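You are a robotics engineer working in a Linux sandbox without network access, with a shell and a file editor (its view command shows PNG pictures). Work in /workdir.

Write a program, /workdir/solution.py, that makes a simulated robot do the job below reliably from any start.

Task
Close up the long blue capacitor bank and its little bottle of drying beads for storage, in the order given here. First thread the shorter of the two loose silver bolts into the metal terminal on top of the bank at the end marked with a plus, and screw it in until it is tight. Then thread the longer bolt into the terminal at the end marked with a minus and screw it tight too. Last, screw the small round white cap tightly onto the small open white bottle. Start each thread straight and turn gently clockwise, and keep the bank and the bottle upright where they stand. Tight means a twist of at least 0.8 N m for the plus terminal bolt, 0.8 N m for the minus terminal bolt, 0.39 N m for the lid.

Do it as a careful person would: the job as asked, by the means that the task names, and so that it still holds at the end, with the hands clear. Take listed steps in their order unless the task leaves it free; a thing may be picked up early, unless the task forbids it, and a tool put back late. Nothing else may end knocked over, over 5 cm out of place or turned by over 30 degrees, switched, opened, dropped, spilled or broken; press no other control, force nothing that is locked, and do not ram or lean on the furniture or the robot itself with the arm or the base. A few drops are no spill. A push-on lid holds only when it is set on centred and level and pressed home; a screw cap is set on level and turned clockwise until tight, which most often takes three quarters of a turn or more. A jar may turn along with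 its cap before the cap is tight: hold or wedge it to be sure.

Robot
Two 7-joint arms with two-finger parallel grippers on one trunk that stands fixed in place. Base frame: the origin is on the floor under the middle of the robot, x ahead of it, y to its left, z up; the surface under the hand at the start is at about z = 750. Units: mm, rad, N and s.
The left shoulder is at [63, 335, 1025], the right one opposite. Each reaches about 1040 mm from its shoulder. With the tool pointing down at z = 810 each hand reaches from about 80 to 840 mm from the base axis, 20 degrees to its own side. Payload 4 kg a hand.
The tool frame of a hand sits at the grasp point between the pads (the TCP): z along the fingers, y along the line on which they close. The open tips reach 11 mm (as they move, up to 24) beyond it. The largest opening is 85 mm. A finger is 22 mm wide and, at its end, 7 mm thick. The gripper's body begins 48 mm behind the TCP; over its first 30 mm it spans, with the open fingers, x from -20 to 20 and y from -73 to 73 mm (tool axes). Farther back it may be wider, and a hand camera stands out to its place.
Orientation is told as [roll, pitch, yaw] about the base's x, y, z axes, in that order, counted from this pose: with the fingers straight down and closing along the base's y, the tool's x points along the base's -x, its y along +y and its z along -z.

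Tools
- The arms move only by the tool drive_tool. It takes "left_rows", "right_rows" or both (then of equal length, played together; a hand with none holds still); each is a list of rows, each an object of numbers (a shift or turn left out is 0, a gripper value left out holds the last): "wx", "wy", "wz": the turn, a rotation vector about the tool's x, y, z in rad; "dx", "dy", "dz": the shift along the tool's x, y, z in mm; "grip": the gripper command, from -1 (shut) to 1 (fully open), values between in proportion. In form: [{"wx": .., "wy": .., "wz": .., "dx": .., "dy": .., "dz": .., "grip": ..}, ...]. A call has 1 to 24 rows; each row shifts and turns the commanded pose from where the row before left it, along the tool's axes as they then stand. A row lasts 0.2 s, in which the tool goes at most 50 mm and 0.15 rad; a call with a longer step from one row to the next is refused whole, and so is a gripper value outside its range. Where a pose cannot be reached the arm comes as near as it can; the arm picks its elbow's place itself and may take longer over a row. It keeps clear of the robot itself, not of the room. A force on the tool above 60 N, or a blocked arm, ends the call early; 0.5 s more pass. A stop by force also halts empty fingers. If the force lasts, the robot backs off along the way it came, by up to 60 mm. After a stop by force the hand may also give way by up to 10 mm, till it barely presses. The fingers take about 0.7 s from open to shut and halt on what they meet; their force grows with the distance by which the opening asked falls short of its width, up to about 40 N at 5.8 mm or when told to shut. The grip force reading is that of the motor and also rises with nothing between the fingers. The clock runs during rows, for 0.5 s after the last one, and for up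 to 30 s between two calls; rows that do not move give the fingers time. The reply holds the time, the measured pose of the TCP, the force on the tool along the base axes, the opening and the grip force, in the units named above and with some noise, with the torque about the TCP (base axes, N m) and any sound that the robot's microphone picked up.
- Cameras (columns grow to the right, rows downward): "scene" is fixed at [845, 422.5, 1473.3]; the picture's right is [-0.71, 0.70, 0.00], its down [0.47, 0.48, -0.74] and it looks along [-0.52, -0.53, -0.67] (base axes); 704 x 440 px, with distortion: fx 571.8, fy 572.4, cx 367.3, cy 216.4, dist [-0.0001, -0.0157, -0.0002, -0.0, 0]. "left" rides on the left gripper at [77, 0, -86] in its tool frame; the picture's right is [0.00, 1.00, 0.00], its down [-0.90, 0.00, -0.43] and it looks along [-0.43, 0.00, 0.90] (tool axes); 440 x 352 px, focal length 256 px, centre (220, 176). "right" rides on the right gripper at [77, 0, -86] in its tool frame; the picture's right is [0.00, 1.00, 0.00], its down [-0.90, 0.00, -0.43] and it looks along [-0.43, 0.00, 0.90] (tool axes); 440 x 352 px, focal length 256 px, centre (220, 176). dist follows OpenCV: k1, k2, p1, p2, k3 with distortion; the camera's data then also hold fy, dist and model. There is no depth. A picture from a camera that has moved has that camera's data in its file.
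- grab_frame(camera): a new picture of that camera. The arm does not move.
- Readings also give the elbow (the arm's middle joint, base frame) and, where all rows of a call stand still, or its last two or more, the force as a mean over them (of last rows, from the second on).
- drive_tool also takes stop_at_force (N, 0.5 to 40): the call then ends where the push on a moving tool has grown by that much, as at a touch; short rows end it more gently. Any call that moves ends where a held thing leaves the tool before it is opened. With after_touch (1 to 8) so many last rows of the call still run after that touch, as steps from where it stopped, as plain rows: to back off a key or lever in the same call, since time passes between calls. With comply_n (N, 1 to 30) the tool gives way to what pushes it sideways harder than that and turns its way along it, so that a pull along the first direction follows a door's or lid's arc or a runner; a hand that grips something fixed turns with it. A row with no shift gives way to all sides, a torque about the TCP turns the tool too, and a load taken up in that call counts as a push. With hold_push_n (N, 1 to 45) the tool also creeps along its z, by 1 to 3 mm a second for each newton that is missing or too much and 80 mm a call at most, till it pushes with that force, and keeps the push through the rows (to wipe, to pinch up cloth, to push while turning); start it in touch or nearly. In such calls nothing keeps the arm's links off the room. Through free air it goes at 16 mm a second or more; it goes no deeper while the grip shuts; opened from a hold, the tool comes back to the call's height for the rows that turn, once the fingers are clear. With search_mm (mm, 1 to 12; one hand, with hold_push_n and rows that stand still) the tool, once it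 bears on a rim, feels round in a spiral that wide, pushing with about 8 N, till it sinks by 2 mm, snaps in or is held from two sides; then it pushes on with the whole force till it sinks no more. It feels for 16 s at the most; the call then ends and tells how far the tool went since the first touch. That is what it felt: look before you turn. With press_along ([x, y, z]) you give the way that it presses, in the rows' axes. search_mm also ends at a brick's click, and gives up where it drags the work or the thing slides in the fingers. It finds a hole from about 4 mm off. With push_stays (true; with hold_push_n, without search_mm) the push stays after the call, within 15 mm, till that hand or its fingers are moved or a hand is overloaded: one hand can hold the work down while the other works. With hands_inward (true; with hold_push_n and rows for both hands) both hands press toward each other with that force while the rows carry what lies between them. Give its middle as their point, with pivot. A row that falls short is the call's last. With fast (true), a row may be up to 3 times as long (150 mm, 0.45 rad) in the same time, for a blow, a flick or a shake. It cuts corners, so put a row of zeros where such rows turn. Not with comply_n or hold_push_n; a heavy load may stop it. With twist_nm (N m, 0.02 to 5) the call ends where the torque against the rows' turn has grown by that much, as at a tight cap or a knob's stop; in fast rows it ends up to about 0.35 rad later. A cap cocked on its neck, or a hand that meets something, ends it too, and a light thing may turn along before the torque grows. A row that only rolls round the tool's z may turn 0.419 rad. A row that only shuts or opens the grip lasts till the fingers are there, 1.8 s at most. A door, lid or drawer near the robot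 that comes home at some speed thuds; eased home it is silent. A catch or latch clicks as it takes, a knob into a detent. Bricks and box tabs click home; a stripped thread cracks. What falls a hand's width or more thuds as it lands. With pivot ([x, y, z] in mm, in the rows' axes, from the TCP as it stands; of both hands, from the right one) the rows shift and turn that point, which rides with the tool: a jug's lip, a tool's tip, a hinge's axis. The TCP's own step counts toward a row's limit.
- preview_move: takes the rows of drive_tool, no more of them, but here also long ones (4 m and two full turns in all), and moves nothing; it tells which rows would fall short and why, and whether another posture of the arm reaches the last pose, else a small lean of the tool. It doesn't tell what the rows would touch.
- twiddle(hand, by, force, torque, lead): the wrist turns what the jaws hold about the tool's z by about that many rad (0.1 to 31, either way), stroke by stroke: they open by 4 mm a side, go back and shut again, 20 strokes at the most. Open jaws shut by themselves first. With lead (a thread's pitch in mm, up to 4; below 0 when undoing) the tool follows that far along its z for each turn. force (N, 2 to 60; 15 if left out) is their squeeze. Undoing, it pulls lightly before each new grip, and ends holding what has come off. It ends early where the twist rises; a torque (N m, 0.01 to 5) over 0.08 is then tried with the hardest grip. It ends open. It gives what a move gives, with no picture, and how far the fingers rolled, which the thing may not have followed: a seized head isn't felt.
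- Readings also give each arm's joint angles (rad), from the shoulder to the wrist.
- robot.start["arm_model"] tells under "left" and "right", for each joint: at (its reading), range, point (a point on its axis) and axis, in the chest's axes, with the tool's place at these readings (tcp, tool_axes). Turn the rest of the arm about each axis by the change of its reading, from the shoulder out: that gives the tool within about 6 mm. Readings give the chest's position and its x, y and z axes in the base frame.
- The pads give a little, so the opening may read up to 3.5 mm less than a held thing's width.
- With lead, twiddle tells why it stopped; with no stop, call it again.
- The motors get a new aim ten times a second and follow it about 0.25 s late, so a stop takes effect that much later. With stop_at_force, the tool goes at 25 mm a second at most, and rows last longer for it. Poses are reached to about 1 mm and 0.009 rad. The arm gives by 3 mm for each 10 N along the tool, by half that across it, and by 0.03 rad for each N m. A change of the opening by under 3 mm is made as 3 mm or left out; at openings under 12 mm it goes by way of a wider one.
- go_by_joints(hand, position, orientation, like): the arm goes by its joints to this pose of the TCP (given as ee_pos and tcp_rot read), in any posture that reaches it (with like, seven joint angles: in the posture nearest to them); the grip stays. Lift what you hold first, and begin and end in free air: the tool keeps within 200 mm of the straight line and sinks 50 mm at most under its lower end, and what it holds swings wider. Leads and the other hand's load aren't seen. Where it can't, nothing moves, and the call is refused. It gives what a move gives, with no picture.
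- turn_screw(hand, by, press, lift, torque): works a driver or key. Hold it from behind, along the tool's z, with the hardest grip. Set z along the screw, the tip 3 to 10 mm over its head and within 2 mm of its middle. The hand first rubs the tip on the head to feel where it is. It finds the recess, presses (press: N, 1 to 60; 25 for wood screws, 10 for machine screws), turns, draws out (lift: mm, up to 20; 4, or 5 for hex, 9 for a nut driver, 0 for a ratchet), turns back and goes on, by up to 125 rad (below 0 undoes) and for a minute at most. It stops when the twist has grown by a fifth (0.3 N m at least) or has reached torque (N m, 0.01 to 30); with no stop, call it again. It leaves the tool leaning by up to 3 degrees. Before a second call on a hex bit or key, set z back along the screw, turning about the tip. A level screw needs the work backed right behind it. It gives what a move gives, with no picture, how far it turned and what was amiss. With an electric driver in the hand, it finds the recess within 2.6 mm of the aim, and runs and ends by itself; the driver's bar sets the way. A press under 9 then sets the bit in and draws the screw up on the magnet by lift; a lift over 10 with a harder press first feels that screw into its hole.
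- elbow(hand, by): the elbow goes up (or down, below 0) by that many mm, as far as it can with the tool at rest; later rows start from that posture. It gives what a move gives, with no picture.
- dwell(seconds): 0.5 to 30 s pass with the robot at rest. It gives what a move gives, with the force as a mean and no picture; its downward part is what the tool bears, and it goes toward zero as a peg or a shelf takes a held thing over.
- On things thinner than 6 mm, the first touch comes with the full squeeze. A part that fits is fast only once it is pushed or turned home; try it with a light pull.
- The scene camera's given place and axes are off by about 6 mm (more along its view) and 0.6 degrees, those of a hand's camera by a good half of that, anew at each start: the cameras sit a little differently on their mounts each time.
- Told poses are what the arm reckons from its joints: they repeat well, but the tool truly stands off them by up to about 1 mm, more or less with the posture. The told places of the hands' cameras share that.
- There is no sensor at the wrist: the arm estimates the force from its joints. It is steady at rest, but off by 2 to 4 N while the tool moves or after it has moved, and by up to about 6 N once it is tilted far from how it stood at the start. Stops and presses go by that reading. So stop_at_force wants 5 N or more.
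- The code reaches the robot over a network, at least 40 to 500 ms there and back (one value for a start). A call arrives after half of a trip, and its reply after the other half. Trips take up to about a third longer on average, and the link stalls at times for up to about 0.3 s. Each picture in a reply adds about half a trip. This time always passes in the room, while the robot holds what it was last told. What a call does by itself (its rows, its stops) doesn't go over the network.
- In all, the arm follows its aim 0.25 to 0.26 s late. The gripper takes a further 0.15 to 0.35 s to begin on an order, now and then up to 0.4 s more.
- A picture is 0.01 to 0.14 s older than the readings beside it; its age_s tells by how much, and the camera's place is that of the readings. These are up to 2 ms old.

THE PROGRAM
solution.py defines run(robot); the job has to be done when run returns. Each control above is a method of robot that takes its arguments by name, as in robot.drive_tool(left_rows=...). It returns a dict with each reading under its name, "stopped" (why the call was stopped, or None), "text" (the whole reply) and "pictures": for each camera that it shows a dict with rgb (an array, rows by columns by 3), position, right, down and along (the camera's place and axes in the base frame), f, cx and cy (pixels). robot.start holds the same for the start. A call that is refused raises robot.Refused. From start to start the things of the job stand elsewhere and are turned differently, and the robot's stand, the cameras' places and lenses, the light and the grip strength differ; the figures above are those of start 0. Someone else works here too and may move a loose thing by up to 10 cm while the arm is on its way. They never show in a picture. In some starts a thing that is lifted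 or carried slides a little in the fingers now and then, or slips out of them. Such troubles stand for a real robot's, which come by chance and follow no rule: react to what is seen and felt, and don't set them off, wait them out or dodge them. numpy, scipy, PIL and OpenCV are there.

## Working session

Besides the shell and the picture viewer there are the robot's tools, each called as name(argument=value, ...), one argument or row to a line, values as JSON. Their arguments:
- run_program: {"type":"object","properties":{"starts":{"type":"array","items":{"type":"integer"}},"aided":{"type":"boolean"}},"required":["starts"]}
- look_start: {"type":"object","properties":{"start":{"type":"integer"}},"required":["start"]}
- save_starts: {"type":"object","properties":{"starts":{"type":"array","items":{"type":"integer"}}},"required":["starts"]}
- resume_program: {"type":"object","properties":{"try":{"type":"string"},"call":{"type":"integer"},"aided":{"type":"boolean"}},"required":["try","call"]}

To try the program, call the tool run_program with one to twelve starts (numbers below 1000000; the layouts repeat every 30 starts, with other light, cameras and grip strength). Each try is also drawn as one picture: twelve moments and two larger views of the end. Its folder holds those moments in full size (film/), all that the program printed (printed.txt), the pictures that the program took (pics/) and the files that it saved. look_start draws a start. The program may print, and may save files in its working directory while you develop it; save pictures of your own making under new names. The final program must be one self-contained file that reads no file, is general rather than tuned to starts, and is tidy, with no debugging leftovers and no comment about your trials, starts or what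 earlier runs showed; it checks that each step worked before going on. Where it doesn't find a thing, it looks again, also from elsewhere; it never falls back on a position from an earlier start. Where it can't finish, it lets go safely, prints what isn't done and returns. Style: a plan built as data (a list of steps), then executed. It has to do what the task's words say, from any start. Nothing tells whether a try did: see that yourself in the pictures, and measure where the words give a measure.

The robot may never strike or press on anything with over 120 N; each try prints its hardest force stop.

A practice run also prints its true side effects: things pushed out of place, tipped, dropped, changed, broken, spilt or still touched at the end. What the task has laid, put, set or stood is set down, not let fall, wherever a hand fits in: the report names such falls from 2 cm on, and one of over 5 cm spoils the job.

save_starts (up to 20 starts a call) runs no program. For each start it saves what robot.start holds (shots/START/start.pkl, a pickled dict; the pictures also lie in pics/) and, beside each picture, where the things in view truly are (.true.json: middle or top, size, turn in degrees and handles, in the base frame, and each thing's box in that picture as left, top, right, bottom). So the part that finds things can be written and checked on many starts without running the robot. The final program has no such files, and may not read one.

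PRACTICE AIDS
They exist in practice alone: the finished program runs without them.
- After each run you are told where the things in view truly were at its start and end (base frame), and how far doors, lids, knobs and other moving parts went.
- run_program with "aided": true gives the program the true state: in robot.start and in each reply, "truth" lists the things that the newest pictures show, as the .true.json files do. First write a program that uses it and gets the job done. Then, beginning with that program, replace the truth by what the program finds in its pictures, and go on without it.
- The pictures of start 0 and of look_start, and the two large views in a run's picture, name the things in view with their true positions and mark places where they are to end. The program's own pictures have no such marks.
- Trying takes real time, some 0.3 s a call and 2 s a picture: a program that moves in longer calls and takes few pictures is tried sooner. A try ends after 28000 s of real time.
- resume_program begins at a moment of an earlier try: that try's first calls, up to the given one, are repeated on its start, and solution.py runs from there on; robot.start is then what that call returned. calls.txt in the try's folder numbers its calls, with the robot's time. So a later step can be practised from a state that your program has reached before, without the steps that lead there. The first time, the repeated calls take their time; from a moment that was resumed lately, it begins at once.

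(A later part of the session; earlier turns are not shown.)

run_program(
  starts=[270,272,274,275,279,282,284,291],
  aided=true,
)

```text
start 270: the program ran to its end; ended at 2364 s after 912 calls; force stops 0; side effects: plus bolt tipped; picture: runs/052_start270/film.png
truly, at the start (base frame, mm): supercapacitor bank middle [569.0, -50.0, 821.0], turned 104.0 degrees; silica gel bottle middle [533.0, 185.0, 782.0], turned 148.0 degrees; lid middle [370.0, 170.0, 756.0], turned 90.0 degrees; plus terminal bolt middle [380.0, -130.0, 776.0], turned 90.0 degrees; minus terminal bolt middle [380.0, 30.0, 784.0], turned 90.0 degrees; plus terminal nut middle [380.0, -130.0, 765.0], turned to 90.0 degrees (shut 0.0, open 7862.0); plus terminal washer middle [380.0, -130.0, 758.0], slid to -0.2 (shut 0.0, open 27.0); minus terminal nut middle [380.0, 30.0, 765.0], turned to 90.0 degrees (shut 0.0, open 12470.0); minus terminal washer middle [380.0, 30.0, 758.0], slid to -0.2 (shut 0.0, open 43.0); insulating tape middle [620.0, 200.0, 759.0], turned 90.0 degrees
truly, at the end (base frame, mm): supercapacitor bank middle [569.0, -50.0, 821.0], turned 104.0 degrees; silica gel bottle middle [533.0, 185.0, 782.0], turned 148.0 degrees; black box lid middle [626.0, -534.0, 813.0], turned 105.0 degrees; black storage box middle [626.0, -534.0, 789.0], turned 105.0 degrees; disc case lid middle [628.0, -540.0, 760.0], turned to -0.0 degrees (shut 0.0, open 175.0); clear disc case middle [628.0, -540.0, 754.0], turned 105.0 degrees; steel parts dish middle [650.0, 395.0, 771.0], turned 90.0 degrees
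truly, parts that move: plus terminal nut turns from 0 (shut) to 7862 (open) degrees: 90 at the start, 90 to 90 on the way, 90 at the end; plus terminal washer slides from 0 (shut) to 27 (open) mm: -0.2 at the start, -0.2 to 0 on the way, 0 at the end; minus terminal nut turns from 0 (shut) to 12470 (open) degrees: 90 at the start, 90 to 90 on the way, 90 at the end; minus terminal washer slides from 0 (shut) to 43 (open) mm: -0.2 at the start, -0.2 to -0.2 on the way, -0.2 at the end; disc case lid turns from 0 (shut) to 175 (open) degrees: -0 at the start, -0 to -0 on the way, -0 at the end; black probe-end clip lever turns from 0 (shut) to 38 (open) degrees: 3.1 at the start, 3.1 to 3.1 on the way, 3.1 at the end; multimeter range dial turns from 0 (shut) to 180 (open) degrees: 54 at the start, 54 to 54 on the way, 54 at the end; minus spring washer slides from 0 (shut) to 44 (open) mm: 0.3 at the start, 0.3 to 0.3 on the way, 0.3 at the end
Could not thread the short bolt into the plus terminal: the short bolt slipped from the fingers.
Could not stand the short bolt up if it lies: the short bolt slipped from the fingers.
Could not find the long bolt: the long bolt is not to be seen.
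Could not find the short bolt: the short bolt is not to be seen.
Could not find the short bolt: the short bolt is not to be seen.
Could not stand the short bolt up if it lies: the right hand was stopped in row 5 (right hand): the held thing left the tool; the commanded pose is now the measured one.
Could not find the short bolt: the short bolt is not to be seen.
Could not find the short bolt: the short bolt is not to be seen.
Could not find the short bolt: the short bolt is not to be seen.
Not done: find the short bolt; note what else is on the table; stand the short bolt up if it lies; stand the long bolt up if it lies; pick up the short bolt; thread the short bolt into the plus terminal; screw the short bolt in; pick up the long bolt; thread the long bolt into the minus terminal; screw the long bolt in.

start 272: the program ran to its end; ended at 1596 s after 577 calls; force stops 0; side effects: plus bolt tipped; picture: runs/052_start272/film.png
truly, at the start (base frame, mm): supercapacitor bank middle [536.0, -39.0, 821.0], turned -104.0 degrees; silica gel bottle middle [547.0, 227.0, 782.0], turned -113.0 degrees; plus terminal bolt middle [430.0, -130.0, 776.0], turned 90.0 degrees; lid middle [420.0, 170.0, 756.0], turned 90.0 degrees; plus terminal nut middle [430.0, -130.0, 765.0], turned to 90.0 degrees (shut 0.0, open 7862.0); minus terminal bolt middle [430.0, 30.0, 784.0], turned 90.0 degrees; plus terminal washer middle [430.0, -130.0, 758.0], slid to -0.2 (shut 0.0, open 27.0); minus terminal nut middle [430.0, 30.0, 765.0], turned to 90.0 degrees (shut 0.0, open 12470.0); minus terminal washer middle [430.0, 30.0, 758.0], slid to -0.2 (shut 0.0, open 43.0)
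truly, at the end (base frame, mm): supercapacitor bank middle [536.0, -39.0, 821.0], turned -104.0 degrees; silica gel bottle middle [547.0, 227.0, 782.0], turned -113.0 degrees; black box lid middle [676.0, -534.0, 813.0], turned 105.0 degrees; black storage box middle [676.0, -534.0, 789.0], turned 105.0 degrees; disc case lid middle [678.0, -540.0, 760.0], turned to -0.0 degrees (shut 0.0, open 175.0); clear disc case middle [678.0, -540.0, 754.0], turned 105.0 degrees; blank disc middle [763.0, -671.0, 811.0], turned -150.0 degrees; shrink-wrapped pack of blank discs middle [764.0, -671.0, 782.0], turned 90.0 degrees; offcut of white wire middle [744.0, -719.0, 778.0]; disc spindle middle [764.0, -671.0, 804.0], turned 90.0 degrees
truly, parts that move: plus terminal nut turns from 0 (shut) to 7862 (open) degrees: 90 at the start, 90 to 90 on the way, 90 at the end; plus terminal washer slides from 0 (shut) to 27 (open) mm: -0.2 at the start, -0.2 to 0.2 on the way, -0.1 at the end; minus terminal nut turns from 0 (shut) to 12470 (open) degrees: 90 at the start, 90 to 90 on the way, 90 at the end; minus terminal washer slides from 0 (shut) to 43 (open) mm: -0.2 at the start, -0.2 to -0.2 on the way, -0.2 at the end; disc case lid turns from 0 (shut) to 175 (open) degrees: -0 at the start, -0 to -0 on the way, -0 at the end; black probe-end clip lever turns from 0 (shut) to 38 (open) degrees: 3.1 at the start, 3.1 to 3.1 on the way, 3.1 at the end; multimeter hold button slides from 0 (shut) to 2 (open) mm: -0 at the start, -0 to -0 on the way, -0 at the end; multimeter range dial turns from 0 (shut) to 180 (open) degrees: 54 at the start, 54 to 54 on the way, 54 at the end
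Could not pick up the short bolt: the short bolt is not where it was.
Could not thread the short bolt into the plus terminal: the left hand was stopped in row 6 (left hand): the held thing left the tool; the commanded pose is now the measured one.
Could not find the long bolt: the long bolt is not to be seen.
Could not find the long bolt: the long bolt is not to be seen.
Could not find the short bolt: the short bolt is not to be seen.
Could not find the long bolt: the long bolt is not to be seen.
Could not find the short bolt: the short bolt is not to be seen.
Could not find the long bolt: the long bolt is not to be seen.
Could not find the long bolt: the long bolt is not to be seen.
Not done: find the long bolt; find the short bolt; note what else is on the table; stand the short bolt up if it lies; stand the long bolt up if it lies; pick up the short bolt; thread the short bolt into the plus terminal; screw the short bolt in; pick up the long bolt; thread the long bolt into the minus terminal; screw the long bolt in.

start 274: the program ran to its end; ended at 2500 s after 879 calls; force stops 0; side effects: plus bolt tipped; picture: runs/052_start274/film.png
truly, at the start (base frame, mm): supercapacitor bank middle [546.0, -119.0, 821.0], turned -111.0 degrees; silica gel bottle middle [299.0, 257.0, 782.0], turned -110.0 degrees; plus terminal bolt middle [380.0, -180.0, 776.0], turned 90.0 degrees; plus terminal nut middle [380.0, -180.0, 765.0], turned to 90.0 degrees (shut 0.0, open 7862.0); plus terminal washer middle [380.0, -180.0, 758.0], slid to -0.2 (shut 0.0, open 27.0); minus terminal bolt middle [380.0, -20.0, 784.0], turned 90.0 degrees; lid middle [370.0, 120.0, 756.0], turned 90.0 degrees; minus terminal nut middle [380.0, -20.0, 765.0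], turned to 90.0 degrees (shut 0.0, open 12470.0); minus terminal washer middle [380.0, -20.0, 758.0], slid to -0.2 (shut 0.0, open 43.0)
truly, at the end (base frame, mm): supercapacitor bank middle [546.0, -119.0, 821.0], turned -111.0 degrees; silica gel bottle middle [299.0, 257.0, 782.0], turned -110.0 degrees; black box lid middle [626.0, -584.0, 813.0], turned 105.0 degrees; pen pot middle [595.0, 570.0, 799.0], turned 90.0 degrees; disc case lid middle [628.0, -590.0, 760.0], turned to -0.0 degrees (shut 0.0, open 175.0); clear disc case middle [628.0, -590.0, 754.0], turned 105.0 degrees; yellow duster middle [752.0, 537.0, 751.0], its own corners [[855.0, 437.0, 751.0], [854.0, 634.0, 751.0], [656.0, 634.0, 751.0], [657.0, 437.0, 752.0]], 100% lying open; steel parts dish middle [650.0, 345.0, 771.0], turned 90.0 degrees; black test probe middle [728.0, -393.0, 756.0], turned 57.0 degrees; black probe lead middle [772.0, -443.0, 754.0]
truly, parts that move: plus terminal nut turns from 0 (shut) to 7862 (open) degrees: 90 at the start, 90 to 90 on the way, 90 at the end; plus terminal washer slides from 0 (shut) to 27 (open) mm: -0.2 at the start, -0.2 to 0 on the way, 0 at the end; minus terminal nut turns from 0 (shut) to 12470 (open) degrees: 90 at the start, 90 to 90 on the way, 90 at the end; minus terminal washer slides from 0 (shut) to 43 (open) mm: -0.2 at the start, -0.2 to -0.2 on the way, -0.2 at the end; disc case lid turns from 0 (shut) to 175 (open) degrees: -0 at the start, -0 to -0 on the way, -0 at the end; black probe-end clip lever turns from 0 (shut) to 38 (open) degrees: 3.1 at the start, 3.1 to 3.1 on the way, 3.1 at the end; red probe-end clip lever turns from 0 (shut) to 38 (open) degrees: 3.4 at the start, 3.4 to 3.4 on the way, 3.4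 at the end; multimeter range dial turns from 0 (shut) to 180 (open) degrees: 54 at the start, 54 to 54 on the way, 54 at the end
Could not thread the short bolt into the plus terminal: the short bolt slipped from the fingers.
Could not find the short bolt: the short bolt is not to be seen.
Could not pick up the short bolt: the short bolt is not where it was.
Could not pick up the short bolt: the short bolt is not where it was.
Could not find the long bolt: the long bolt is not to be seen.
Could not find the long bolt: the long bolt is not to be seen.
Could not pick up the short bolt: the short bolt is not where it was.
Could not find the short bolt: the short bolt is not to be seen.
Could not pick up the short bolt: the short bolt is not where it was.
Could not find the short bolt: the short bolt is not to be seen.
Could not pick up the short bolt: the left hand missed the short bolt.
Not done: pick up the short bolt; thread the short bolt into the plus terminal; screw the short bolt in; pick up the long bolt; thread the long bolt into the minus terminal; screw the long bolt in.

start 275: the program ran to its end; ended at 1869 s after 715 calls; force stops 1, the hardest at 74 N; side effects: none; picture: runs/052_start275/film.png
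truly, at the start (base frame, mm): supercapacitor bank middle [453.0, -117.0, 821.0], turned -112.0 degrees; silica gel bottle middle [259.0, 183.0, 782.0], turned -91.0 degrees; plus terminal bolt middle [330.0, -180.0, 776.0], turned 90.0 degrees; minus terminal bolt middle [330.0, -20.0, 784.0], turned 90.0 degrees; lid middle [320.0, 120.0, 756.0], turned 90.0 degrees; plus terminal nut middle [330.0, -180.0, 765.0], turned to 90.0 degrees (shut 0.0, open 7862.0); insulating tape middle [570.0, 150.0, 759.0], turned 90.0 degrees; plus terminal washer middle [330.0, -180.0, 758.0], slid to -0.2 (shut 0.0, open 27.0); minus terminal nut middle [330.0, -20.0, 765.0], turned to 90.0 degrees (shut 0.0, open 12470.0); minus terminal washer middle [330.0, -20.0, 758.0], slid to -0.2 (shut 0.0, open 43.0); nine-volt battery middle [668.0, 165.0, 774.0], turned 75.0 degrees; steel parts dish middle [600.0, 345.0, 771.0], turned 90.0 degrees
truly, at the end (base frame, mm): supercapacitor bank middle [453.0, -116.0, 821.0], turned -112.0 degrees; silica gel bottle middle [259.0, 183.0, 782.0], turned -91.0 degrees; minus terminal bolt middle [391.0, -271.0, 919.0], turned -18.0 degrees; minus terminal nut middle [391.0, -271.0, 900.0], turned to 90.0 degrees (shut 0.0, open 12470.0); minus spring washer middle [391.0, -271.0, 896.0], slid to 0.3 (shut 0.0, open 44.0); minus terminal washer middle [391.0, -271.0, 894.0], slid to -0.1 (shut 0.0, open 43.0); pen pot middle [545.0, 570.0, 799.0], turned 90.0 degrees; plus terminal bolt middle [513.0, 31.0, 911.0], turned -158.0 degrees; plus terminal nut middle [513.0, 31.0, 900.0], turned to 91.1 degrees (shut 0.0, open 7862.0); plus terminal washer middle [513.0, 31.0, 894.0], slid to -0.1 (shut 0.0, open 27.0); yellow duster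 middle [702.0, 537.0, 751.0], its own corners [[805.0, 437.0, 751.0], [804.0, 634.0, 751.0], [606.0, 634.0, 751.0], [607.0, 437.0, 752.0]], 100% lying open; black test probe middle [678.0, -393.0, 756.0], turned 57.0 degrees; black probe-end clip lever middle [708.0, -331.0, 761.0], turned to 3.1 degrees (shut 0.0, open 38.0); steel parts dish middle [600.0, 345.0, 771.0], turned 90.0 degrees; black probe-end clip middle [709.0, -328.0, 755.0], turned -101.0 degrees; black box lid middle [576.0, -584.0, 813.0], turned 105.0 degrees
truly, parts that move: plus terminal nut turns from 0 (shut) to 7862 (open) degrees: 90 at the start, 90 to 91.1 on the way, 91.1 at the end; plus terminal washer slides from 0 (shut) to 27 (open) mm: -0.2 at the start, -0.2 to -0.1 on the way, -0.1 at the end; minus terminal nut turns from 0 (shut) to 12470 (open) degrees: 90 at the start, 90 to 90 on the way, 90 at the end; minus terminal washer slides from 0 (shut) to 43 (open) mm: -0.2 at the start, -0.2 to 0 on the way, -0.1 at the end; disc case lid turns from 0 (shut) to 175 (open) degrees: -0 at the start, -0 to -0 on the way, -0 at the end; black probe-end clip lever turns from 0 (shut) to 38 (open) degrees: 3.1 at the start, 3.1 to 3.1 on the way, 3.1 at the end; red probe-end clip lever turns from 0 (shut) to 38 (open) degrees: 3.4 at the start, 3.4 to 3.4 on the way, 3.4 at the end; multimeter range dial turns from 0 (shut) to 180 (open) degrees: 54 at the start, 54 to 54 on the way, 54 at the end
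Could not thread the short bolt into the plus terminal: the left hand was stopped in row 5 (left hand): the force on the tool passed its limit at 74 N (the readings are from after the stop); the commanded pose is now the measured one.
Could not thread the long bolt into the minus terminal: the long bolt slipped from the fingers.
Could not find the long bolt: the long bolt is not to be seen.
Could not stand the long bolt up if it lies: the long bolt did not stay as it was set down.
Both bolts and the cap are screwed on.

start 279: the program ran to its end; ended at 1903 s after 701 calls; force stops 0; side effects: none; picture: runs/052_start279/film.png
truly, at the start (base frame, mm): supercapacitor bank middle [515.0, -127.0, 821.0], turned 93.0 degrees; silica gel bottle middle [489.0, 160.0, 782.0], turned -80.0 degrees; plus terminal bolt middle [330.0, -180.0, 776.0], turned 90.0 degrees; lid middle [320.0, 120.0, 756.0], turned 90.0 degrees; insulating tape middle [570.0, 150.0, 759.0], turned 90.0 degrees; plus terminal nut middle [330.0, -180.0, 765.0], turned to 90.0 degrees (shut 0.0, open 7862.0); minus terminal bolt middle [330.0, -20.0, 784.0], turned 90.0 degrees; plus terminal washer middle [330.0, -180.0, 758.0], slid to -0.2 (shut 0.0, open 27.0); minus terminal nut middle [330.0, -20.0, 765.0], turned to 90.0 degrees (shut 0.0, open 12470.0); minus terminal washer middle [330.0, -20.0, 758.0], slid to -0.2 (shut 0.0, open 43.0); nine-volt battery middle [668.0, 165.0, 774.0], turned 75.0 degrees; nine-volt battery middle [680.0, 115.0, 774.0], turned 100.0 degrees; steel parts dish middle [600.0, 345.0, 771.0], turned 90.0 degrees; round battery middle [665.0, 241.0, 757.0], turned 78.0 degrees; round battery middle [700.0, 241.0, 757.0], turned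 98.0 degrees
truly, at the end (base frame, mm): supercapacitor bank middle [516.0, -127.0, 821.0], turned 93.0 degrees; silica gel bottle middle [489.0, 160.0, 782.0], turned -80.0 degrees; minus terminal bolt middle [506.0, 40.0, 919.0], turned -32.0 degrees; minus terminal nut middle [506.0, 40.0, 900.0], turned to 90.0 degrees (shut 0.0, open 12470.0); minus spring washer middle [506.0, 40.0, 896.0], slid to 0.3 (shut 0.0, open 44.0); minus terminal washer middle [506.0, 40.0, 894.0], slid to -0.1 (shut 0.0, open 43.0); black box lid middle [576.0, -584.0, 813.0], turned 105.0 degrees; insulating tape middle [570.0, 150.0, 759.0], turned 90.0 degrees; black storage box middle [576.0, -584.0, 789.0], turned 105.0 degrees; lid middle [320.0, 120.0, 756.0], turned 90.0 degrees; disc case lid middle [578.0, -590.0, 760.0], turned to -0.0 degrees (shut 0.0, open 175.0); clear disc case middle [578.0, -590.0, 754.0], turned 105.0 degrees; plus terminal bolt middle [523.0, -285.0, 911.0], turned 59.0 degrees; plus terminal nut middle [523.0, -285.0, 900.0], turned to 90.0 degrees (shut 0.0, open 7862.0); plus terminal washer middle [523.0, -285.0, 894.0], slid to -0.1 (shut 0.0, open 27.0); steel parts dish middle [600.0, 345.0, 771.0], turned 90.0 degrees
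truly, parts that move: plus terminal nut turns from 0 (shut) to 7862 (open) degrees: 90 at the start, 90 to 90 on the way, 90 at the end; plus terminal washer slides from 0 (shut) to 27 (open) mm: -0.2 at the start, -0.2 to 0 on the way, -0.1 at the end; minus terminal nut turns from 0 (shut) to 12470 (open) degrees: 90 at the start, 90 to 90 on the way, 90 at the end; minus terminal washer slides from 0 (shut) to 43 (open) mm: -0.2 at the start, -0.2 to 0 on the way, -0.1 at the end; disc case lid turns from 0 (shut) to 175 (open) degrees: -0 at the start, -0 to -0 on the way, -0 at the end; power strip switch turns from -11 (shut) to 11 (open) degrees: -11 at the start, -11 to -11 on the way, -11 at the end; black probe-end clip lever turns from 0 (shut) to 38 (open) degrees: 3.1 at the start, 3.1 to 3.1 on the way, 3.1 at the end; multimeter range dial turns from 0 (shut) to 180 (open) degrees: 54 at the start, 54 to 54 on the way, 54 at the end
Could not thread the short bolt into the plus terminal: the short bolt slipped from the fingers.
Could not thread the long bolt into the minus terminal: the long bolt slipped from the fingers.
Could not stand the long bolt up if it lies: the long bolt did not stay as it was set down.
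Both bolts and the cap are screwed on.

start 282: the program ran to its end; ended at 1584 s after 654 calls; force stops 0; side effects: none; picture: runs/052_start282/film.png
truly, at the start (base frame, mm): supercapacitor bank middle [528.0, -23.0, 821.0], turned 122.0 degrees; silica gel bottle middle [464.0, 424.0, 782.0], turned 163.0 degrees; black box lid middle [576.0, -534.0, 813.0], turned 105.0 degrees; black storage box middle [576.0, -534.0, 789.0], turned 105.0 degrees; disc case lid middle [578.0, -540.0, 760.0], turned to -0.0 degrees (shut 0.0, open 175.0); clear disc case middle [578.0, -540.0, 754.0], turned 105.0 degrees; blank disc middle [664.0, -670.0, 811.0], turned -150.0 degrees; blank disc middle [664.0, -670.0, 809.0], turned 170.0 degrees; blank disc middle [664.0, -670.0, 807.0], turned 90.0 degrees; shrink-wrapped pack of blank discs middle [664.0, -670.0, 782.0], turned 90.0 degrees; offcut of white wire middle [644.0, -718.0, 778.0]; disc spindle middle [664.0, -670.0, 804.0], turned 90.0 degrees; red test probe middle [723.0, -402.0, 758.0], turned 89.0 degrees; black test probe middle [678.0, -343.0, 756.0], turned 57.0 degrees; power strip switch middle [773.0, -578.0, 767.0], turned to -11.0 degrees (shut -11.0, open 11.0); black probe lead middle [722.0, -393.0, 754.0]
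truly, at the end (base frame, mm): supercapacitor bank middle [527.0, -23.0, 821.0], turned 122.0 degrees; silica gel bottle middle [464.0, 424.0, 782.0], turned 163.0 degrees; minus terminal bolt middle [438.0, 119.0, 919.0], turned -150.0 degrees; minus terminal nut middle [438.0, 119.0, 900.0], turned to 90.0 degrees (shut 0.0, open 12470.0); minus spring washer middle [438.0, 119.0, 896.0], slid to 0.3 (shut 0.0, open 44.0); minus terminal washer middle [438.0, 119.0, 894.0], slid to -0.1 (shut 0.0, open 43.0); black box lid middle [576.0, -534.0, 813.0], turned 105.0 degrees; lid middle [320.0, 170.0, 756.0], turned 90.0 degrees; insulating tape middle [570.0, 200.0, 759.0], turned 90.0 degrees; disc case lid middle [578.0, -540.0, 760.0], turned to -0.0 degrees (shut 0.0, open 175.0); clear disc case middle [578.0, -540.0, 754.0], turned 105.0 degrees; nine-volt battery middle [680.0, 165.0, 774.0], turned 100.0 degrees; plus terminal bolt middle [611.0, -158.0, 911.0], turned -84.0 degrees; nine-volt battery middle [668.0, 215.0, 774.0], turned 75.0 degrees; plus terminal nut middle [611.0, -158.0, 900.0], turned to 90.0 degrees (shut 0.0, open 7862.0); plus terminal washer middle [611.0, -158.0, 894.0], slid to -0.1 (shut 0.0, open 27.0)
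truly, parts that move: disc case lid turns from 0 (shut) to 175 (open) degrees: -0 at the start, -0 to -0 on the way, -0 at the end; power strip switch turns from -11 (shut) to 11 (open) degrees: -11 at the start, -11 to -11 on the way, -11 at the end; minus terminal nut turns from 0 (shut) to 12470 (open) degrees: 90 at the start, 90 to 90 on the way, 90 at the end; minus terminal washer slides from 0 (shut) to 43 (open) mm: -0.2 at the start, -0.2 to 0 on the way, -0.1 at the end; plus terminal nut turns from 0 (shut) to 7862 (open) degrees: 90 at the start, 90 to 90 on the way, 90 at the end; plus terminal washer slides from 0 (shut) to 27 (open) mm: -0.2 at the start, -0.2 to 0 on the way, -0.1 at the end; black probe-end clip lever turns from 0 (shut) to 38 (open) degrees: 3.1 at the start, 3.1 to 3.1 on the way, 3.1 at the end; multimeter hold button slides from 0 (shut) to 2 (open) mm: -0 at the start, -0 to -0 on the way, -0 at the end
Could not thread the short bolt into the plus terminal: the short bolt slipped from the fingers.
Could not thread the long bolt into the minus terminal: the long bolt slipped from the fingers.
Could not find the long bolt: the long bolt is not to be seen.
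Both bolts and the cap are screwed on.

start 284: the program ran to its end; ended at 1123 s after 462 calls; force stops 2, the hardest at 90 N; side effects: none; picture: runs/052_start284/film.png
truly, at the start (base frame, mm): supercapacitor bank middle [452.0, -165.0, 821.0], turned -110.0 degrees; silica gel bottle middle [396.0, 302.0, 782.0], turned 104.0 degrees; lid middle [320.0, 70.0, 756.0], turned 90.0 degrees; insulating tape middle [570.0, 100.0, 759.0], turned 90.0 degrees; plus terminal bolt middle [330.0, -230.0, 776.0], turned 90.0 degrees; minus terminal bolt middle [330.0, -70.0, 784.0], turned 90.0 degrees; steel parts dish middle [600.0, 295.0, 771.0], turned 90.0 degrees; plus terminal washer middle [330.0, -230.0, 758.0], slid to -0.2 (shut 0.0, open 27.0); nine-volt battery middle [668.0, 115.0, 774.0], turned 75.0 degrees; minus terminal nut middle [330.0, -70.0, 765.0], turned to 90.0 degrees (shut 0.0, open 12470.0); round battery middle [665.0, 191.0, 757.0], turned 78.0 degrees; minus terminal washer middle [330.0, -70.0, 758.0], slid to -0.2 (shut 0.0, open 43.0); nine-volt battery middle [680.0, 65.0, 774.0], turned 100.0 degrees; round battery middle [700.0, 191.0, 757.0], turned 98.0 degrees
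truly, at the end (base frame, mm): supercapacitor bank middle [453.0, -166.0, 821.0], turned -110.0 degrees; silica gel bottle middle [396.0, 302.0, 782.0], turned 104.0 degrees; minus terminal bolt middle [395.0, -323.0, 919.0], turned 163.0 degrees; minus terminal nut middle [395.0, -323.0, 900.0], turned to 90.0 degrees (shut 0.0, open 12470.0); minus spring washer middle [395.0, -323.0, 896.0], slid to 0.3 (shut 0.0, open 44.0); minus terminal washer middle [395.0, -323.0, 894.0], slid to -0.1 (shut 0.0, open 43.0); pen pot middle [545.0, 520.0, 799.0], turned 90.0 degrees; plus terminal bolt middle [509.0, -18.0, 911.0], turned -160.0 degrees; plus terminal nut middle [509.0, -18.0, 900.0], turned to 90.0 degrees (shut 0.0, open 7862.0); plus terminal washer middle [509.0, -18.0, 894.0], slid to -0.1 (shut 0.0, open 27.0); yellow duster middle [702.0, 487.0, 751.0], its own corners [[805.0, 387.0, 751.0], [804.0, 584.0, 751.0], [606.0, 584.0, 751.0], [607.0, 387.0, 752.0]], 100% lying open; black box lid middle [576.0, -634.0, 813.0], turned 105.0 degrees; black storage box middle [576.0, -634.0, 789.0], turned 105.0 degrees; steel parts dish middle [600.0, 295.0, 771.0], turned 90.0 degrees; disc case lid middle [578.0, -640.0, 760.0], turned to -0.0 degrees (shut 0.0, open 175.0); clear disc case middle [578.0, -640.0, 754.0], turned 105.0 degrees
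truly, parts that move: plus terminal washer slides from 0 (shut) to 27 (open) mm: -0.2 at the start, -0.2 to -0.1 on the way, -0.1 at the end; minus terminal nut turns from 0 (shut) to 12470 (open) degrees: 90 at the start, 90 to 90 on the way, 90 at the end; minus terminal washer slides from 0 (shut) to 43 (open) mm: -0.2 at the start, -0.2 to -0.1 on the way, -0.1 at the end; disc case lid turns from 0 (shut) to 175 (open) degrees: -0 at the start, -0 to -0 on the way, -0 at the end; power strip switch turns from -11 (shut) to 11 (open) degrees: -11 at the start, -11 to -11 on the way, -11 at the end; black probe-end clip lever turns from 0 (shut) to 38 (open) degrees: 3.1 at the start, 3.1 to 3.1 on the way, 3.1 at the end; plus terminal nut turns from 0 (shut) to 7862 (open) degrees: 90 at the start, 90 to 90 on the way, 90 at the end; multimeter range dial turns from 0 (shut) to 180 (open) degrees: 54 at the start, 54 to 54 on the way, 54 at the end
Could not thread the short bolt into the plus terminal: the left hand was stopped in row 5 (left hand): the force on the tool passed its limit at 73 N (the readings are from after the stop); the commanded pose is now the measured one.
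Could not thread the long bolt into the minus terminal: the right hand was stopped in row 5 (right hand): the force on the tool passed its limit at 90 N (the readings are from after the stop); the commanded pose is now the measured one.
Both bolts and the cap are screwed on.

start 291: the program ran to its end; ended at 2206 s after 709 calls; force stops 0; side effects: plus bolt tipped; picture: runs/052_start291/film.png
truly, at the start (base frame, mm): supercapacitor bank middle [555.0, -84.0, 821.0], turned 112.0 degrees; silica gel bottle middle [379.0, 286.0, 782.0], turned -144.0 degrees; lid middle [370.0, 170.0, 756.0], turned 90.0 degrees; plus terminal bolt middle [380.0, -130.0, 776.0], turned 90.0 degrees; minus terminal bolt middle [380.0, 30.0, 784.0], turned 90.0 degrees; insulating tape middle [620.0, 200.0, 759.0], turned 90.0 degrees; plus terminal nut middle [380.0, -130.0, 765.0], turned to 90.0 degrees (shut 0.0, open 7862.0); plus terminal washer middle [380.0, -130.0, 758.0], slid to -0.2 (shut 0.0, open 27.0); steel parts dish middle [650.0, 395.0, 771.0], turned 90.0 degrees; minus terminal nut middle [380.0, 30.0, 765.0], turned to 90.0 degrees (shut 0.0, open 12470.0); minus terminal washer middle [380.0, 30.0, 758.0], slid to -0.2 (shut 0.0, open 43.0); nine-volt battery middle [718.0, 215.0, 774.0], turned 75.0 degrees; round battery middle [715.0, 290.0, 757.0], turned 78.0 degrees; nine-volt battery middle [730.0, 165.0, 774.0], turned 100.0 degrees; round battery middle [750.0, 290.0, 757.0], turned 98.0 degrees
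truly, at the end (base frame, mm): supercapacitor bank middle [555.0, -84.0, 821.0], turned 112.0 degrees; silica gel bottle middle [379.0, 286.0, 782.0], turned -144.0 degrees; black box lid middle [626.0, -534.0, 813.0], turned 105.0 degrees; pen pot middle [595.0, 620.0, 799.0], turned 90.0 degrees; black storage box middle [626.0, -534.0, 789.0], turned 105.0 degrees; disc case lid middle [628.0, -540.0, 760.0], turned to -0.0 degrees (shut 0.0, open 175.0); clear disc case middle [628.0, -540.0, 754.0], turned 105.0 degrees; steel parts dish middle [650.0, 395.0, 771.0], turned 90.0 degrees; yellow duster middle [752.0, 587.0, 751.0], its own corners [[855.0, 487.0, 751.0], [854.0, 684.0, 751.0], [656.0, 684.0, 751.0], [657.0, 487.0, 752.0]], 100% lying open
truly, parts that move: plus terminal nut turns from 0 (shut) to 7862 (open) degrees: 90 at the start, 90 to 90 on the way, 90 at the end; plus terminal washer slides from 0 (shut) to 27 (open) mm: -0.2 at the start, -0.2 to 0 on the way, -0.2 at the end; minus terminal nut turns from 0 (shut) to 12470 (open) degrees: 90 at the start, 90 to 90 on the way, 90 at the end; minus terminal washer slides from 0 (shut) to 43 (open) mm: -0.2 at the start, -0.2 to -0.2 on the way, -0.2 at the end; disc case lid turns from 0 (shut) to 175 (open) degrees: -0 at the start, -0 to -0 on the way, -0 at the end; red probe-end clip lever turns from 0 (shut) to 38 (open) degrees: 3.4 at the start, 3.4 to 3.4 on the way, 3.4 at the end; multimeter range dial turns from 0 (shut) to 180 (open) degrees: 54 at the start, 54 to 54 on the way, 54 at the end; minus spring washer slides from 0 (shut) to 44 (open) mm: 0.3 at the start, 0.3 to 0.3 on the way, 0.3 at the end
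Could not thread the short bolt into the plus terminal: the right hand was stopped in row 5 (right hand): the held thing left the tool; the commanded pose is now the measured one.
Could not stand the short bolt up if it lies: the short bolt slipped from the fingers.
Could not stand the short bolt up if it lies: the right hand was stopped in row 4 (right hand): the held thing left the tool; the commanded pose is now the measured one.
Could not find the short bolt: the short bolt is not to be seen.
Could not find the short bolt: the short bolt is not to be seen.
Could not find the short bolt: the short bolt is not to be seen.
Could not find the short bolt: the short bolt is not to be seen.
Could not find the short bolt: the short bolt is not to be seen.
Not done: find the short bolt; note what else is on the table; stand the short bolt up if it lies; stand the long bolt up if it lies; pick up the short bolt; thread the short bolt into the plus terminal; screw the short bolt in; pick up the long bolt; thread the long bolt into the minus terminal; screw the long bolt in.
```

```bash
cd /workdir/runs; for n in 270 291; do echo "=== $n"; awk '/pick up the short/{f=1} f' 052_start$n/log.txt | grep -vE "STEP.*(look over|find the cap|find the bank|find the bottle|note what)|  cap |  bank|  bottle|clutter|long bolt True" | cut -c1-190 | head -60; done
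```

```text
=== 270
STEP 256.4 pick up the short bolt
  pick short bolt right 1.1 angle 32.83 dip 90.0 24.0
  locate [379.81, -130.14, 750.0] 0.32 [1.34, 0.53, 0.0] [[-0.5, 0.3, 0.83], [0.7, -0.9, 0.6], [0.0, -0.6, 0.68]]
  locate [379.76, -130.15, 750.0] 0.32 [0.7, 0.46, 0.0] [[-0.5, 0.4, 0.92], [0.8, -0.9, 0.58], [-2.4, -2.8, 0.25]]
  gripped [379.6, -130.8, 794.1] yaw [-0.11, 0.0, -147.02] F [-1.3, 0.4, -1.6] T [0.17, -0.3, -0.01] 16.7  []
STEP 291.4 thread the short bolt into the plus terminal
LAID [369.84, -158.86, 759.3]
      truth plus terminal bolt [411.0, -131.0, 762.0] 130.0 98
SETBACK the short bolt slipped from the fingers
STEP 375.3 find the long bolt
STEP 397.4 find the short bolt
  short bolt True [379.93, 28.99, 750.0] {'short bolt': 0.16, 'long bolt': 0.43}
  short bolt True [534.19, 125.94, 750.0] {'short bolt': 0.01, 'long bolt': 0.0}
  short bolt False [812.5, -32.5, 750.0] {'short bolt': 0.06, 'long bolt': 0.05}
  short bolt False [417.5, -127.5, 750.0] {'short bolt': 0.27, 'long bolt': 0.1}
STEP 506.2 stand the short bolt up if it lies
  stand 0.03 left False [398.01, -140.15, 764.0] 36.0 [0.79, 0.7, -0.26, 0.82, 0.17, 1.64, -1.61] [1.19, 0.6, 0.36, 1.0, -0.2, 1.57, 1.99] -165.0
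  gripped [423.5, -122.2, 775.3] yaw [0.11, -0.29, -143.93] F [0.5, 0.9, 2.0] T [-0.3, 0.09, 0.0] 17.3  []
      truth plus terminal bolt [410.0, -131.0, 786.0] 128.0 98
      truth minus terminal bolt [380.0, 30.0, 784.0] 90.0 0
      truth plus terminal bolt [381.0, -52.0, 762.0] 1.0 97
      truth minus terminal bolt [380.0, 30.0, 784.0] 90.0 0
SETBACK the short bolt slipped from the fingers
STEP 655.1 find the long bolt
SETBACK the long bolt is not to be seen
STEP 774.6 find the long bolt
STEP 794.2 find the short bolt
  short bolt True [727.69, 161.39, 750.0] {'short bolt': 0.11, 'long bolt': -0.01}
  short bolt True [379.75, 29.72, 750.0] {'short bolt': 0.07, 'long bolt': 0.33}
  short bolt True [710.41, 204.17, 750.0] {'short bolt': 0.08, 'long bolt': 0.14}
  short bolt False [380.0, -60.0, 750.0] {'short bolt': 0.19, 'long bolt': 0.13}
  short bolt False [840.0, 100.0, 750.0] {'short bolt': 0.06, 'long bolt': 0.05}
  short bolt False [797.5, 215.0, 750.0] {'short bolt': 0.15, 'long bolt': 0.27}
  short bolt False [302.5, -620.0, 750.0] {'short bolt': 0.09, 'long bolt': 0.11}
  short bolt True [525.6, 111.95, 890.0] {'short bolt': 0.12, 'long bolt': 0.03}
SETBACK the short bolt is not to be seen
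STEP 1049.6 find the long bolt
STEP 1070.8 find the short bolt
  short bolt True [380.43, 30.09, 750.0] {'short bolt': 0.09, 'long bolt': 0.31}
  short bolt False [792.5, 102.5, 750.0] {'short bolt': 0.11, 'long bolt': 0.09}
  short bolt False [710.0, -237.5, 750.0] {'short bolt': 0.09, 'long bolt': 0.15}
  short bolt False [380.0, -60.0, 750.0] {'short bolt': 0.24, 'long bolt': 0.09}
  short bolt False [835.0, -42.5, 750.0] {'short bolt': 0.09, 'long bolt': 0.14}
  short bolt True [607.6, -206.09, 890.0] {'short bolt': 0.09, 'long bolt': 0.08}
  short bolt True [572.46, -181.21, 890.0] {'short bolt': 0.0, 'long bolt': 0.01}
  short bolt True [527.84, 109.11, 890.0] {'short bolt': 0.09, 'long bolt': -0.02}
SETBACK the short bolt is not to be seen
STEP 1321.1 find the long bolt
STEP 1339.9 find the short bolt
  short bolt True [379.89, 30.29, 750.0] {'short bolt': 0.08, 'long bolt': 0.35}
  short bolt True [727.62, 155.04, 750.0] {'short bolt': 0.1, 'long bolt': -0.0}
  short bolt True [711.59, 202.57, 750.0] {'short bolt': 0.07, 'long bolt': 0.07}
  short bolt False [687.5, 375.0, 750.0] {'short bolt': 0.13, 'long bolt': 0.14}
  short bolt False [860.0, 100.0, 750.0] {'short bolt': 0.06, 'long bolt': 0.06}
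  short bolt False [380.0, -62.5, 750.0] {'short bolt': 0.32, 'long bolt': 0.17}
STEP 1484.1 stand the short bolt up if it lies
  stand 0.16 right True [380.77, -68.39, 764.0] 87.0 [1.19, 0.6, 0.53, 1.13, 0.02, 1.77, 0.83] [-0.71, 0.48, -0.47, 2.14, 2.08, -1.33, -0.62] 90.0
  gripped [383.0, -28.6, 777.9] yaw [0.0, -24.35, -92.93] F [-0.2, -1.4, 1.4] T [0.51, -0.04, -0.14] 17.7  []
      truth plus terminal bolt [381.0, -52.0, 786.0] 0.0 98
      truth minus terminal bolt [380.0, 30.0, 784.0] 90.0 0
=== 291
STEP 275.8 pick up the short bolt
  pick short bolt right 1.1 angle 32.88 dip 90.0 24.0
  locate [379.19, -130.1, 750.0] 0.32 [0.02, 0.69, 0.0] [[-0.5, 0.8, 0.87], [0.6, -1.1, 0.66], [-0.9, -0.1, 0.6]]
  locate [379.14, -130.02, 750.0] 0.35 [0.17, 0.24, 0.0] [[-0.5, 0.7, 0.87], [0.6, -1.2, 0.61], [-1.0, -0.3, 0.63]]
  gripped [378.7, -129.9, 794.8] yaw [-0.11, -0.29, -146.91] F [-0.4, 1.5, 0.5] T [-0.28, -0.04, 0.09] 16.8  []
STEP 317.0 thread the short bolt into the plus terminal
SETBACK the right hand was stopped in row 5 (right hand): the held thing left the tool; the commanded pose is now the measured one
STEP 405.7 find the long bolt
STEP 423.6 find the short bolt
  short bolt True [380.06, 29.34, 750.0] {'short bolt': 0.17, 'long bolt': 0.43}
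  short bolt False [365.0, -150.0, 750.0] {'short bolt': 0.32, 'long bolt': 0.15}
STEP 507.5 stand the short bolt up if it lies
  stand 0.03 left False [370.72, -156.03, 764.0] 138.0 [1.19, 0.59, 0.36, 1.01, -0.2, 1.57, -0.15] [1.13, 0.55, 0.36, 1.09, -0.18, 1.53, 0.5] -75.0
  gripped [347.4, -134.6, 775.1] yaw [0.29, 0.0, 137.91] F [0.7, 0.6, -0.5] T [0.06, 0.23, -0.04] 17.2  []
      truth plus terminal bolt [348.0, -137.0, 762.0] 52.0 98
      truth minus terminal bolt [380.0, 30.0, 784.0] 90.0 0
      truth minus terminal bolt [380.0, 30.0, 784.0] 90.0 0
      truth plus terminal bolt [347.0, -137.0, 762.0] 52.0 98
SETBACK the short bolt slipped from the fingers
STEP 662.8 find the long bolt
STEP 679.7 find the short bolt
  short bolt True [380.3, 29.93, 750.0] {'short bolt': 0.14, 'long bolt': 0.29}
  short bolt True [359.23, -147.45, 750.0] {'short bolt': 0.05, 'long bolt': 0.06}
  short bolt True [712.53, 204.27, 750.0] {'short bolt': 0.15, 'long bolt': 0.11}
  short bolt False [355.0, -145.0, 750.0] {'short bolt': 0.28, 'long bolt': 0.16}
STEP 794.6 stand the short bolt up if it lies
  stand 0.01 right True [358.84, -148.1, 764.0] 138.0 [0.33, 0.35, -1.12, 1.8, 0.79, 1.64, 0.79] [-0.64, 0.49, -0.6, 1.87, -0.77, 1.37, 2.24] 105.0
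  gripped [326.1, -118.8, 777.5] yaw [0.4, -35.18, -42.4] F [0.1, 2.4, 1.7] T [-0.38, 0.06, -0.07] 17.6  []
      truth plus terminal bolt [347.0, -137.0, 786.0] 53.0 98
      truth minus terminal bolt [380.0, 30.0, 784.0] 90.0 0
SETBACK the right hand was stopped in row 4 (right hand): the held thing left the tool; the commanded pose is now the measured one
STEP 943.3 find the long bolt
STEP 980.9 find the short bolt
  short bolt True [379.18, 29.15, 750.0] {'short bolt': 0.09, 'long bolt': 0.32}
  short bolt True [717.14, 215.15, 750.0] {'short bolt': 0.09, 'long bolt': 0.11}
  short bolt True [730.57, 162.56, 750.0] {'short bolt': 0.07, 'long bolt': 0.05}
  short bolt False [782.5, 380.0, 750.0] {'short bolt': 0.08, 'long bolt': 0.06}
  short bolt False [870.0, -37.5, 750.0] {'short bolt': 0.0, 'long bolt': 0.0}
  short bolt False [302.5, -130.0, 750.0] {'short bolt': 0.18, 'long bolt': 0.12}
  short bolt False [687.5, 397.5, 750.0] {'short bolt': 0.17, 'long bolt': 0.15}
  short bolt True [492.34, 71.91, 890.0] {'short bolt': 0.1, 'long bolt': 0.07}
SETBACK the short bolt is not to be seen
STEP 1233.4 find the long bolt
STEP 1251.2 find the short bolt
  short bolt True [380.18, 29.88, 750.0] {'short bolt': 0.13, 'long bolt': 0.27}
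  short bolt True [309.68, -130.03, 750.0] {'short bolt': 0.07, 'long bolt': 0.08}
  short bolt False [302.5, -130.0, 750.0] {'short bolt': 0.19, 'long bolt': 0.1}
  short bolt False [707.5, -287.5, 750.0] {'short bolt': 0.11, 'long bolt': 0.19}
  short bolt False [555.0, 47.5, 750.0] {'short bolt': 0.15, 'long bolt': 0.2}
  short bolt False [617.5, 545.0, 750.0] {'short bolt': 0.16, 'long bolt': 0.18}
  short bolt True [612.43, -231.1, 890.0] {'short bolt': 0.08, 'long bolt': 0.06}
  short bolt True [573.54, -206.33, 890.0] {'short bolt': 0.0, 'long bolt': 0.03}
SETBACK the short bolt is not to be seen
STEP 1499.9 find the long bolt
STEP 1517.9 find the short bolt
  short bolt True [379.77, 29.79, 750.0] {'short bolt': 0.13, 'long bolt': 0.29}
  short bolt True [727.79, 165.29, 750.0] {'short bolt': 0.11, 'long bolt': -0.01}
  short bolt False [675.0, 362.5, 750.0] {'short bolt': 0.12, 'long bolt': 0.13}
  short bolt False [300.0, -130.0, 750.0] {'short bolt': 0.21, 'long bolt': 0.11}
  short bolt False [555.0, 47.5, 750.0] {'short bolt': 0.16, 'long bolt': 0.21}
```

```bash
cd /workdir/runs; for n in 272 274; do echo "=== $n"; grep -vE "STEP|  cap |  bank|  bottle|clutter|sight cap|signs" 052_start$n/log.txt | grep -vE "bolt (True|False) \[(5[5-9]|[678].)" | cut -c1-170 | head -44; done; ls 052_start272/pics | wc -l; ls 052_start272/pics | head -5
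```

```text
=== 272
CAL left [1.73, 1.31, 1.28, 1.71, -3.69, -2.58] [419.5, 170.56, 762.0] 0.11
CAL right [-2.27, -1.37, 5.14, -4.62, 1.17, 3.19] [419.58, 169.94, 762.0] 0.22
  long bolt True [429.67, 29.87, 750.0] {'short bolt': 0.2, 'long bolt': 0.35}
  short bolt True [429.43, -129.98, 750.0] {'short bolt': 0.31, 'long bolt': 0.17}
  pick short bolt left 1.01 angle -51.55 dip 55.62 24.0
  locate [430.67, -128.78, 750.0] 0.3 [1.71, 4.61, 0.0] [[-0.8, -0.3, 0.64], [0.5, 0.3, 0.65], [-0.8, -0.2, 0.77]]
SETBACK the short bolt is not where it was
  long bolt True [429.77, 30.05, 750.0] {'short bolt': 0.18, 'long bolt': 0.33}
  short bolt True [429.79, -130.02, 750.0] {'short bolt': 0.4, 'long bolt': 0.2}
  pick short bolt left 1.01 angle -51.54 dip 55.62 24.0
  locate [430.18, -128.92, 750.0] 0.3 [0.51, 0.61, 0.0] [[-0.5, 0.2, 0.57], [0.2, 0.3, 0.66], [-0.6, 0.0, 0.7]]
  locate [430.15, -128.91, 750.0] 0.36 [-0.39, -0.11, 0.0] [[-0.4, 0.2, 0.56], [0.2, 0.2, 0.69], [-0.7, -0.0, 0.61]]
  gripped [430.5, -128.6, 794.4] yaw [-0.11, 34.43, 128.29] F [-1.1, -0.4, -0.3] T [0.0, 0.0, 0.18] 16.7  []
SETBACK the left hand was stopped in row 6 (left hand): the held thing left the tool; the commanded pose is now the measured one
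  long bolt True [429.53, 30.4, 750.0] {'short bolt': 0.07, 'long bolt': 0.19}
  long bolt True [490.44, -208.61, 750.0] {'short bolt': 0.09, 'long bolt': 0.09}
SETBACK the long bolt is not to be seen
  long bolt True [429.08, 30.24, 750.0] {'short bolt': 0.1, 'long bolt': 0.23}
SETBACK the long bolt is not to be seen
  long bolt True [429.52, 29.97, 750.0] {'short bolt': 0.08, 'long bolt': 0.3}
  short bolt True [428.99, 30.95, 750.0] {'short bolt': 0.07, 'long bolt': 0.21}
  short bolt True [509.61, -123.45, 750.0] {'short bolt': 0.01, 'long bolt': 0.01}
  short bolt False [492.5, -207.5, 750.0] {'short bolt': 0.17, 'long bolt': 0.22}
  short bolt False [300.0, -500.0, 750.0] {'short bolt': 0.12, 'long bolt': 0.19}
  short bolt False [315.0, -340.0, 750.0] {'short bolt': 0.14, 'long bolt': 0.19}
  short bolt True [494.58, -203.36, 890.0] {'short bolt': 0.15, 'long bolt': 0.14}
SETBACK the short bolt is not to be seen
  long bolt True [429.45, 30.22, 750.0] {'short bolt': 0.08, 'long bolt': 0.22}
  long bolt True [319.18, 160.02, 750.0] {'short bolt': 0.03, 'long bolt': 0.05}
  long bolt True [420.57, -113.29, 750.0] {'short bolt': 0.15, 'long bolt': 0.12}
SETBACK the long bolt is not to be seen
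  long bolt True [429.68, 30.28, 750.0] {'short bolt': 0.12, 'long bolt': 0.27}
  short bolt True [429.54, 31.12, 750.0] {'short bolt': 0.1, 'long bolt': 0.21}
  short bolt False [492.5, -205.0, 750.0] {'short bolt': 0.17, 'long bolt': 0.2}
  short bolt False [360.0, -660.0, 750.0] {'short bolt': 0.12, 'long bolt': 0.17}
  short bolt False [315.0, -340.0, 750.0] {'short bolt': 0.17, 'long bolt': 0.18}
  short bolt True [493.44, -202.18, 890.0] {'short bolt': 0.13, 'long bolt': 0.14}
SETBACK the short bolt is not to be seen
  long bolt True [429.39, 30.34, 750.0] {'short bolt': 0.07, 'long bolt': 0.22}
  long bolt True [482.29, -234.2, 750.0] {'short bolt': 0.07, 'long bolt': 0.07}
  long bolt True [320.97, -230.14, 750.0] {'short bolt': 0.03, 'long bolt': 0.01}
SETBACK the long bolt is not to be seen
  long bolt True [428.92, 30.06, 750.0] {'short bolt': 0.1, 'long bolt': 0.2}
SETBACK the long bolt is not to be seen
=== 274
CAL left [-1.79, 0.99, 3.92, -6.22, -2.79, -9.57] [370.35, 119.9, 762.0] 0.17
CAL right [-0.69, -2.92, -8.36, -4.21, -3.37, 1.14] [369.67, 120.1, 762.0] 0.19
  long bolt True [380.18, -20.18, 750.0] {'short bolt': 0.27, 'long bolt': 0.56}
  short bolt True [379.85, -179.72, 750.0] {'short bolt': 0.31, 'long bolt': 0.14}
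  pick short bolt right 1.07 angle 45.82 dip 90.0 24.0
  locate [379.79, -180.15, 750.0] 0.19 [-0.04, 0.1, 0.0] [[-0.1, 1.1, 0.62], [-0.4, -0.3, 0.7], [-0.0, -0.4, 0.66]]
  locate [379.77, -180.18, 750.0] 0.28 [0.28, 0.2, 0.0] [[-0.1, 1.0, 0.65], [-0.4, -0.3, 0.66], [0.3, -0.3, 0.55]]
  gripped [379.9, -180.6, 794.6] yaw [0.0, 0.0, -134.01] F [-0.1, -0.6, -0.6] T [0.04, -0.08, -0.1] 16.6  []
LAID [433.55, -53.72, 759.3]
      truth plus terminal bolt [395.0, -83.0, 762.0] 143.0 98
SETBACK the short bolt slipped from the fingers
  long bolt True [379.54, -20.31, 750.0] {'short bolt': 0.07, 'long bolt': 0.38}
  short bolt True [379.71, -20.12, 750.0] {'short bolt': 0.05, 'long bolt': 0.39}
  short bolt False [387.5, -87.5, 750.0] {'short bolt': 0.19, 'long bolt': 0.2}
  short bolt False [257.5, -220.0, 750.0] {'short bolt': 0.11, 'long bolt': 0.18}
  short bolt False [265.0, -400.0, 750.0] {'short bolt': 0.14, 'long bolt': 0.12}
  short bolt False [260.0, -532.5, 750.0] {'short bolt': 0.11, 'long bolt': 0.16}
  short bolt True [485.58, -273.24, 890.0] {'short bolt': 0.09, 'long bolt': 0.04}
SETBACK the short bolt is not to be seen
  long bolt True [379.94, -19.81, 750.0] {'short bolt': 0.08, 'long bolt': 0.37}
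  short bolt True [379.81, -19.98, 750.0] {'short bolt': 0.08, 'long bolt': 0.4}
  pick short bolt left 0.81 angle 31.82 dip 72.81 24.0
  locate [729.04, 115.18, 750.0] 0.22 [-1.09, -4.44, 0.0] [[1.0, -0.2, 0.31], [-0.4, 2.1, 0.37], [-3.1, -1.7, 0.36]]
SETBACK the short bolt is not where it was
  long bolt True [379.34, -20.08, 750.0] {'short bolt': 0.1, 'long bolt': 0.39}
  pick short bolt left 0.87 angle -28.17 dip 81.41 24.0
  locate [729.36, 115.26, 750.0] 0.2 [3.04, -6.32, 0.0] [[0.7, -0.3, 0.28], [-1.1, 2.0, 0.42], [1.4, -1.3, 0.12]]
SETBACK the short bolt is not where it was
  long bolt True [379.72, -19.31, 750.0] {'short bolt': 0.1, 'long bolt': 0.25}
SETBACK the long bolt is not to be seen
  long bolt True [379.6, -20.04, 750.0] {'short bolt': 0.09, 'long bolt': 0.23}
SETBACK the long bolt is not to be seen
  long bolt True [379.44, -20.27, 750.0] {'short bolt': 0.14, 'long bolt': 0.32}
  pick short bolt left 0.81 angle 31.84 dip 72.81 24.0
  locate [729.3, 115.24, 750.0] 0.21 [-2.3, -4.8, 0.0] [[0.9, -0.6, 0.45], [-3.1, 2.9, 0.47], [-3.7, -1.9, 0.45]]
SETBACK the short bolt is not where it was
  long bolt True [380.0, -20.02, 750.0] {'short bolt': 0.1, 'long bolt': 0.35}
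  short bolt True [379.97, -20.19, 750.0] {'short bolt': 0.13, 'long bolt': 0.35}
  short bolt False [385.0, -90.0, 750.0] {'short bolt': 0.19, 'long bolt': 0.2}
  short bolt False [257.5, -220.0, 750.0] {'short bolt': 0.12, 'long bolt': 0.18}
  short bolt False [255.0, 7.5, 750.0] {'short bolt': 0.11, 'long bolt': 0.13}
  short bolt False [265.0, -400.0, 750.0] {'short bolt': 0.1, 'long bolt': 0.13}
  short bolt True [487.85, -275.97, 890.0] {'short bolt': 0.13, 'long bolt': 0.07}
SETBACK the short bolt is not to be seen
428
000_left.json
000_left.png
000_right.json
000_right.png
000_scene.json
```

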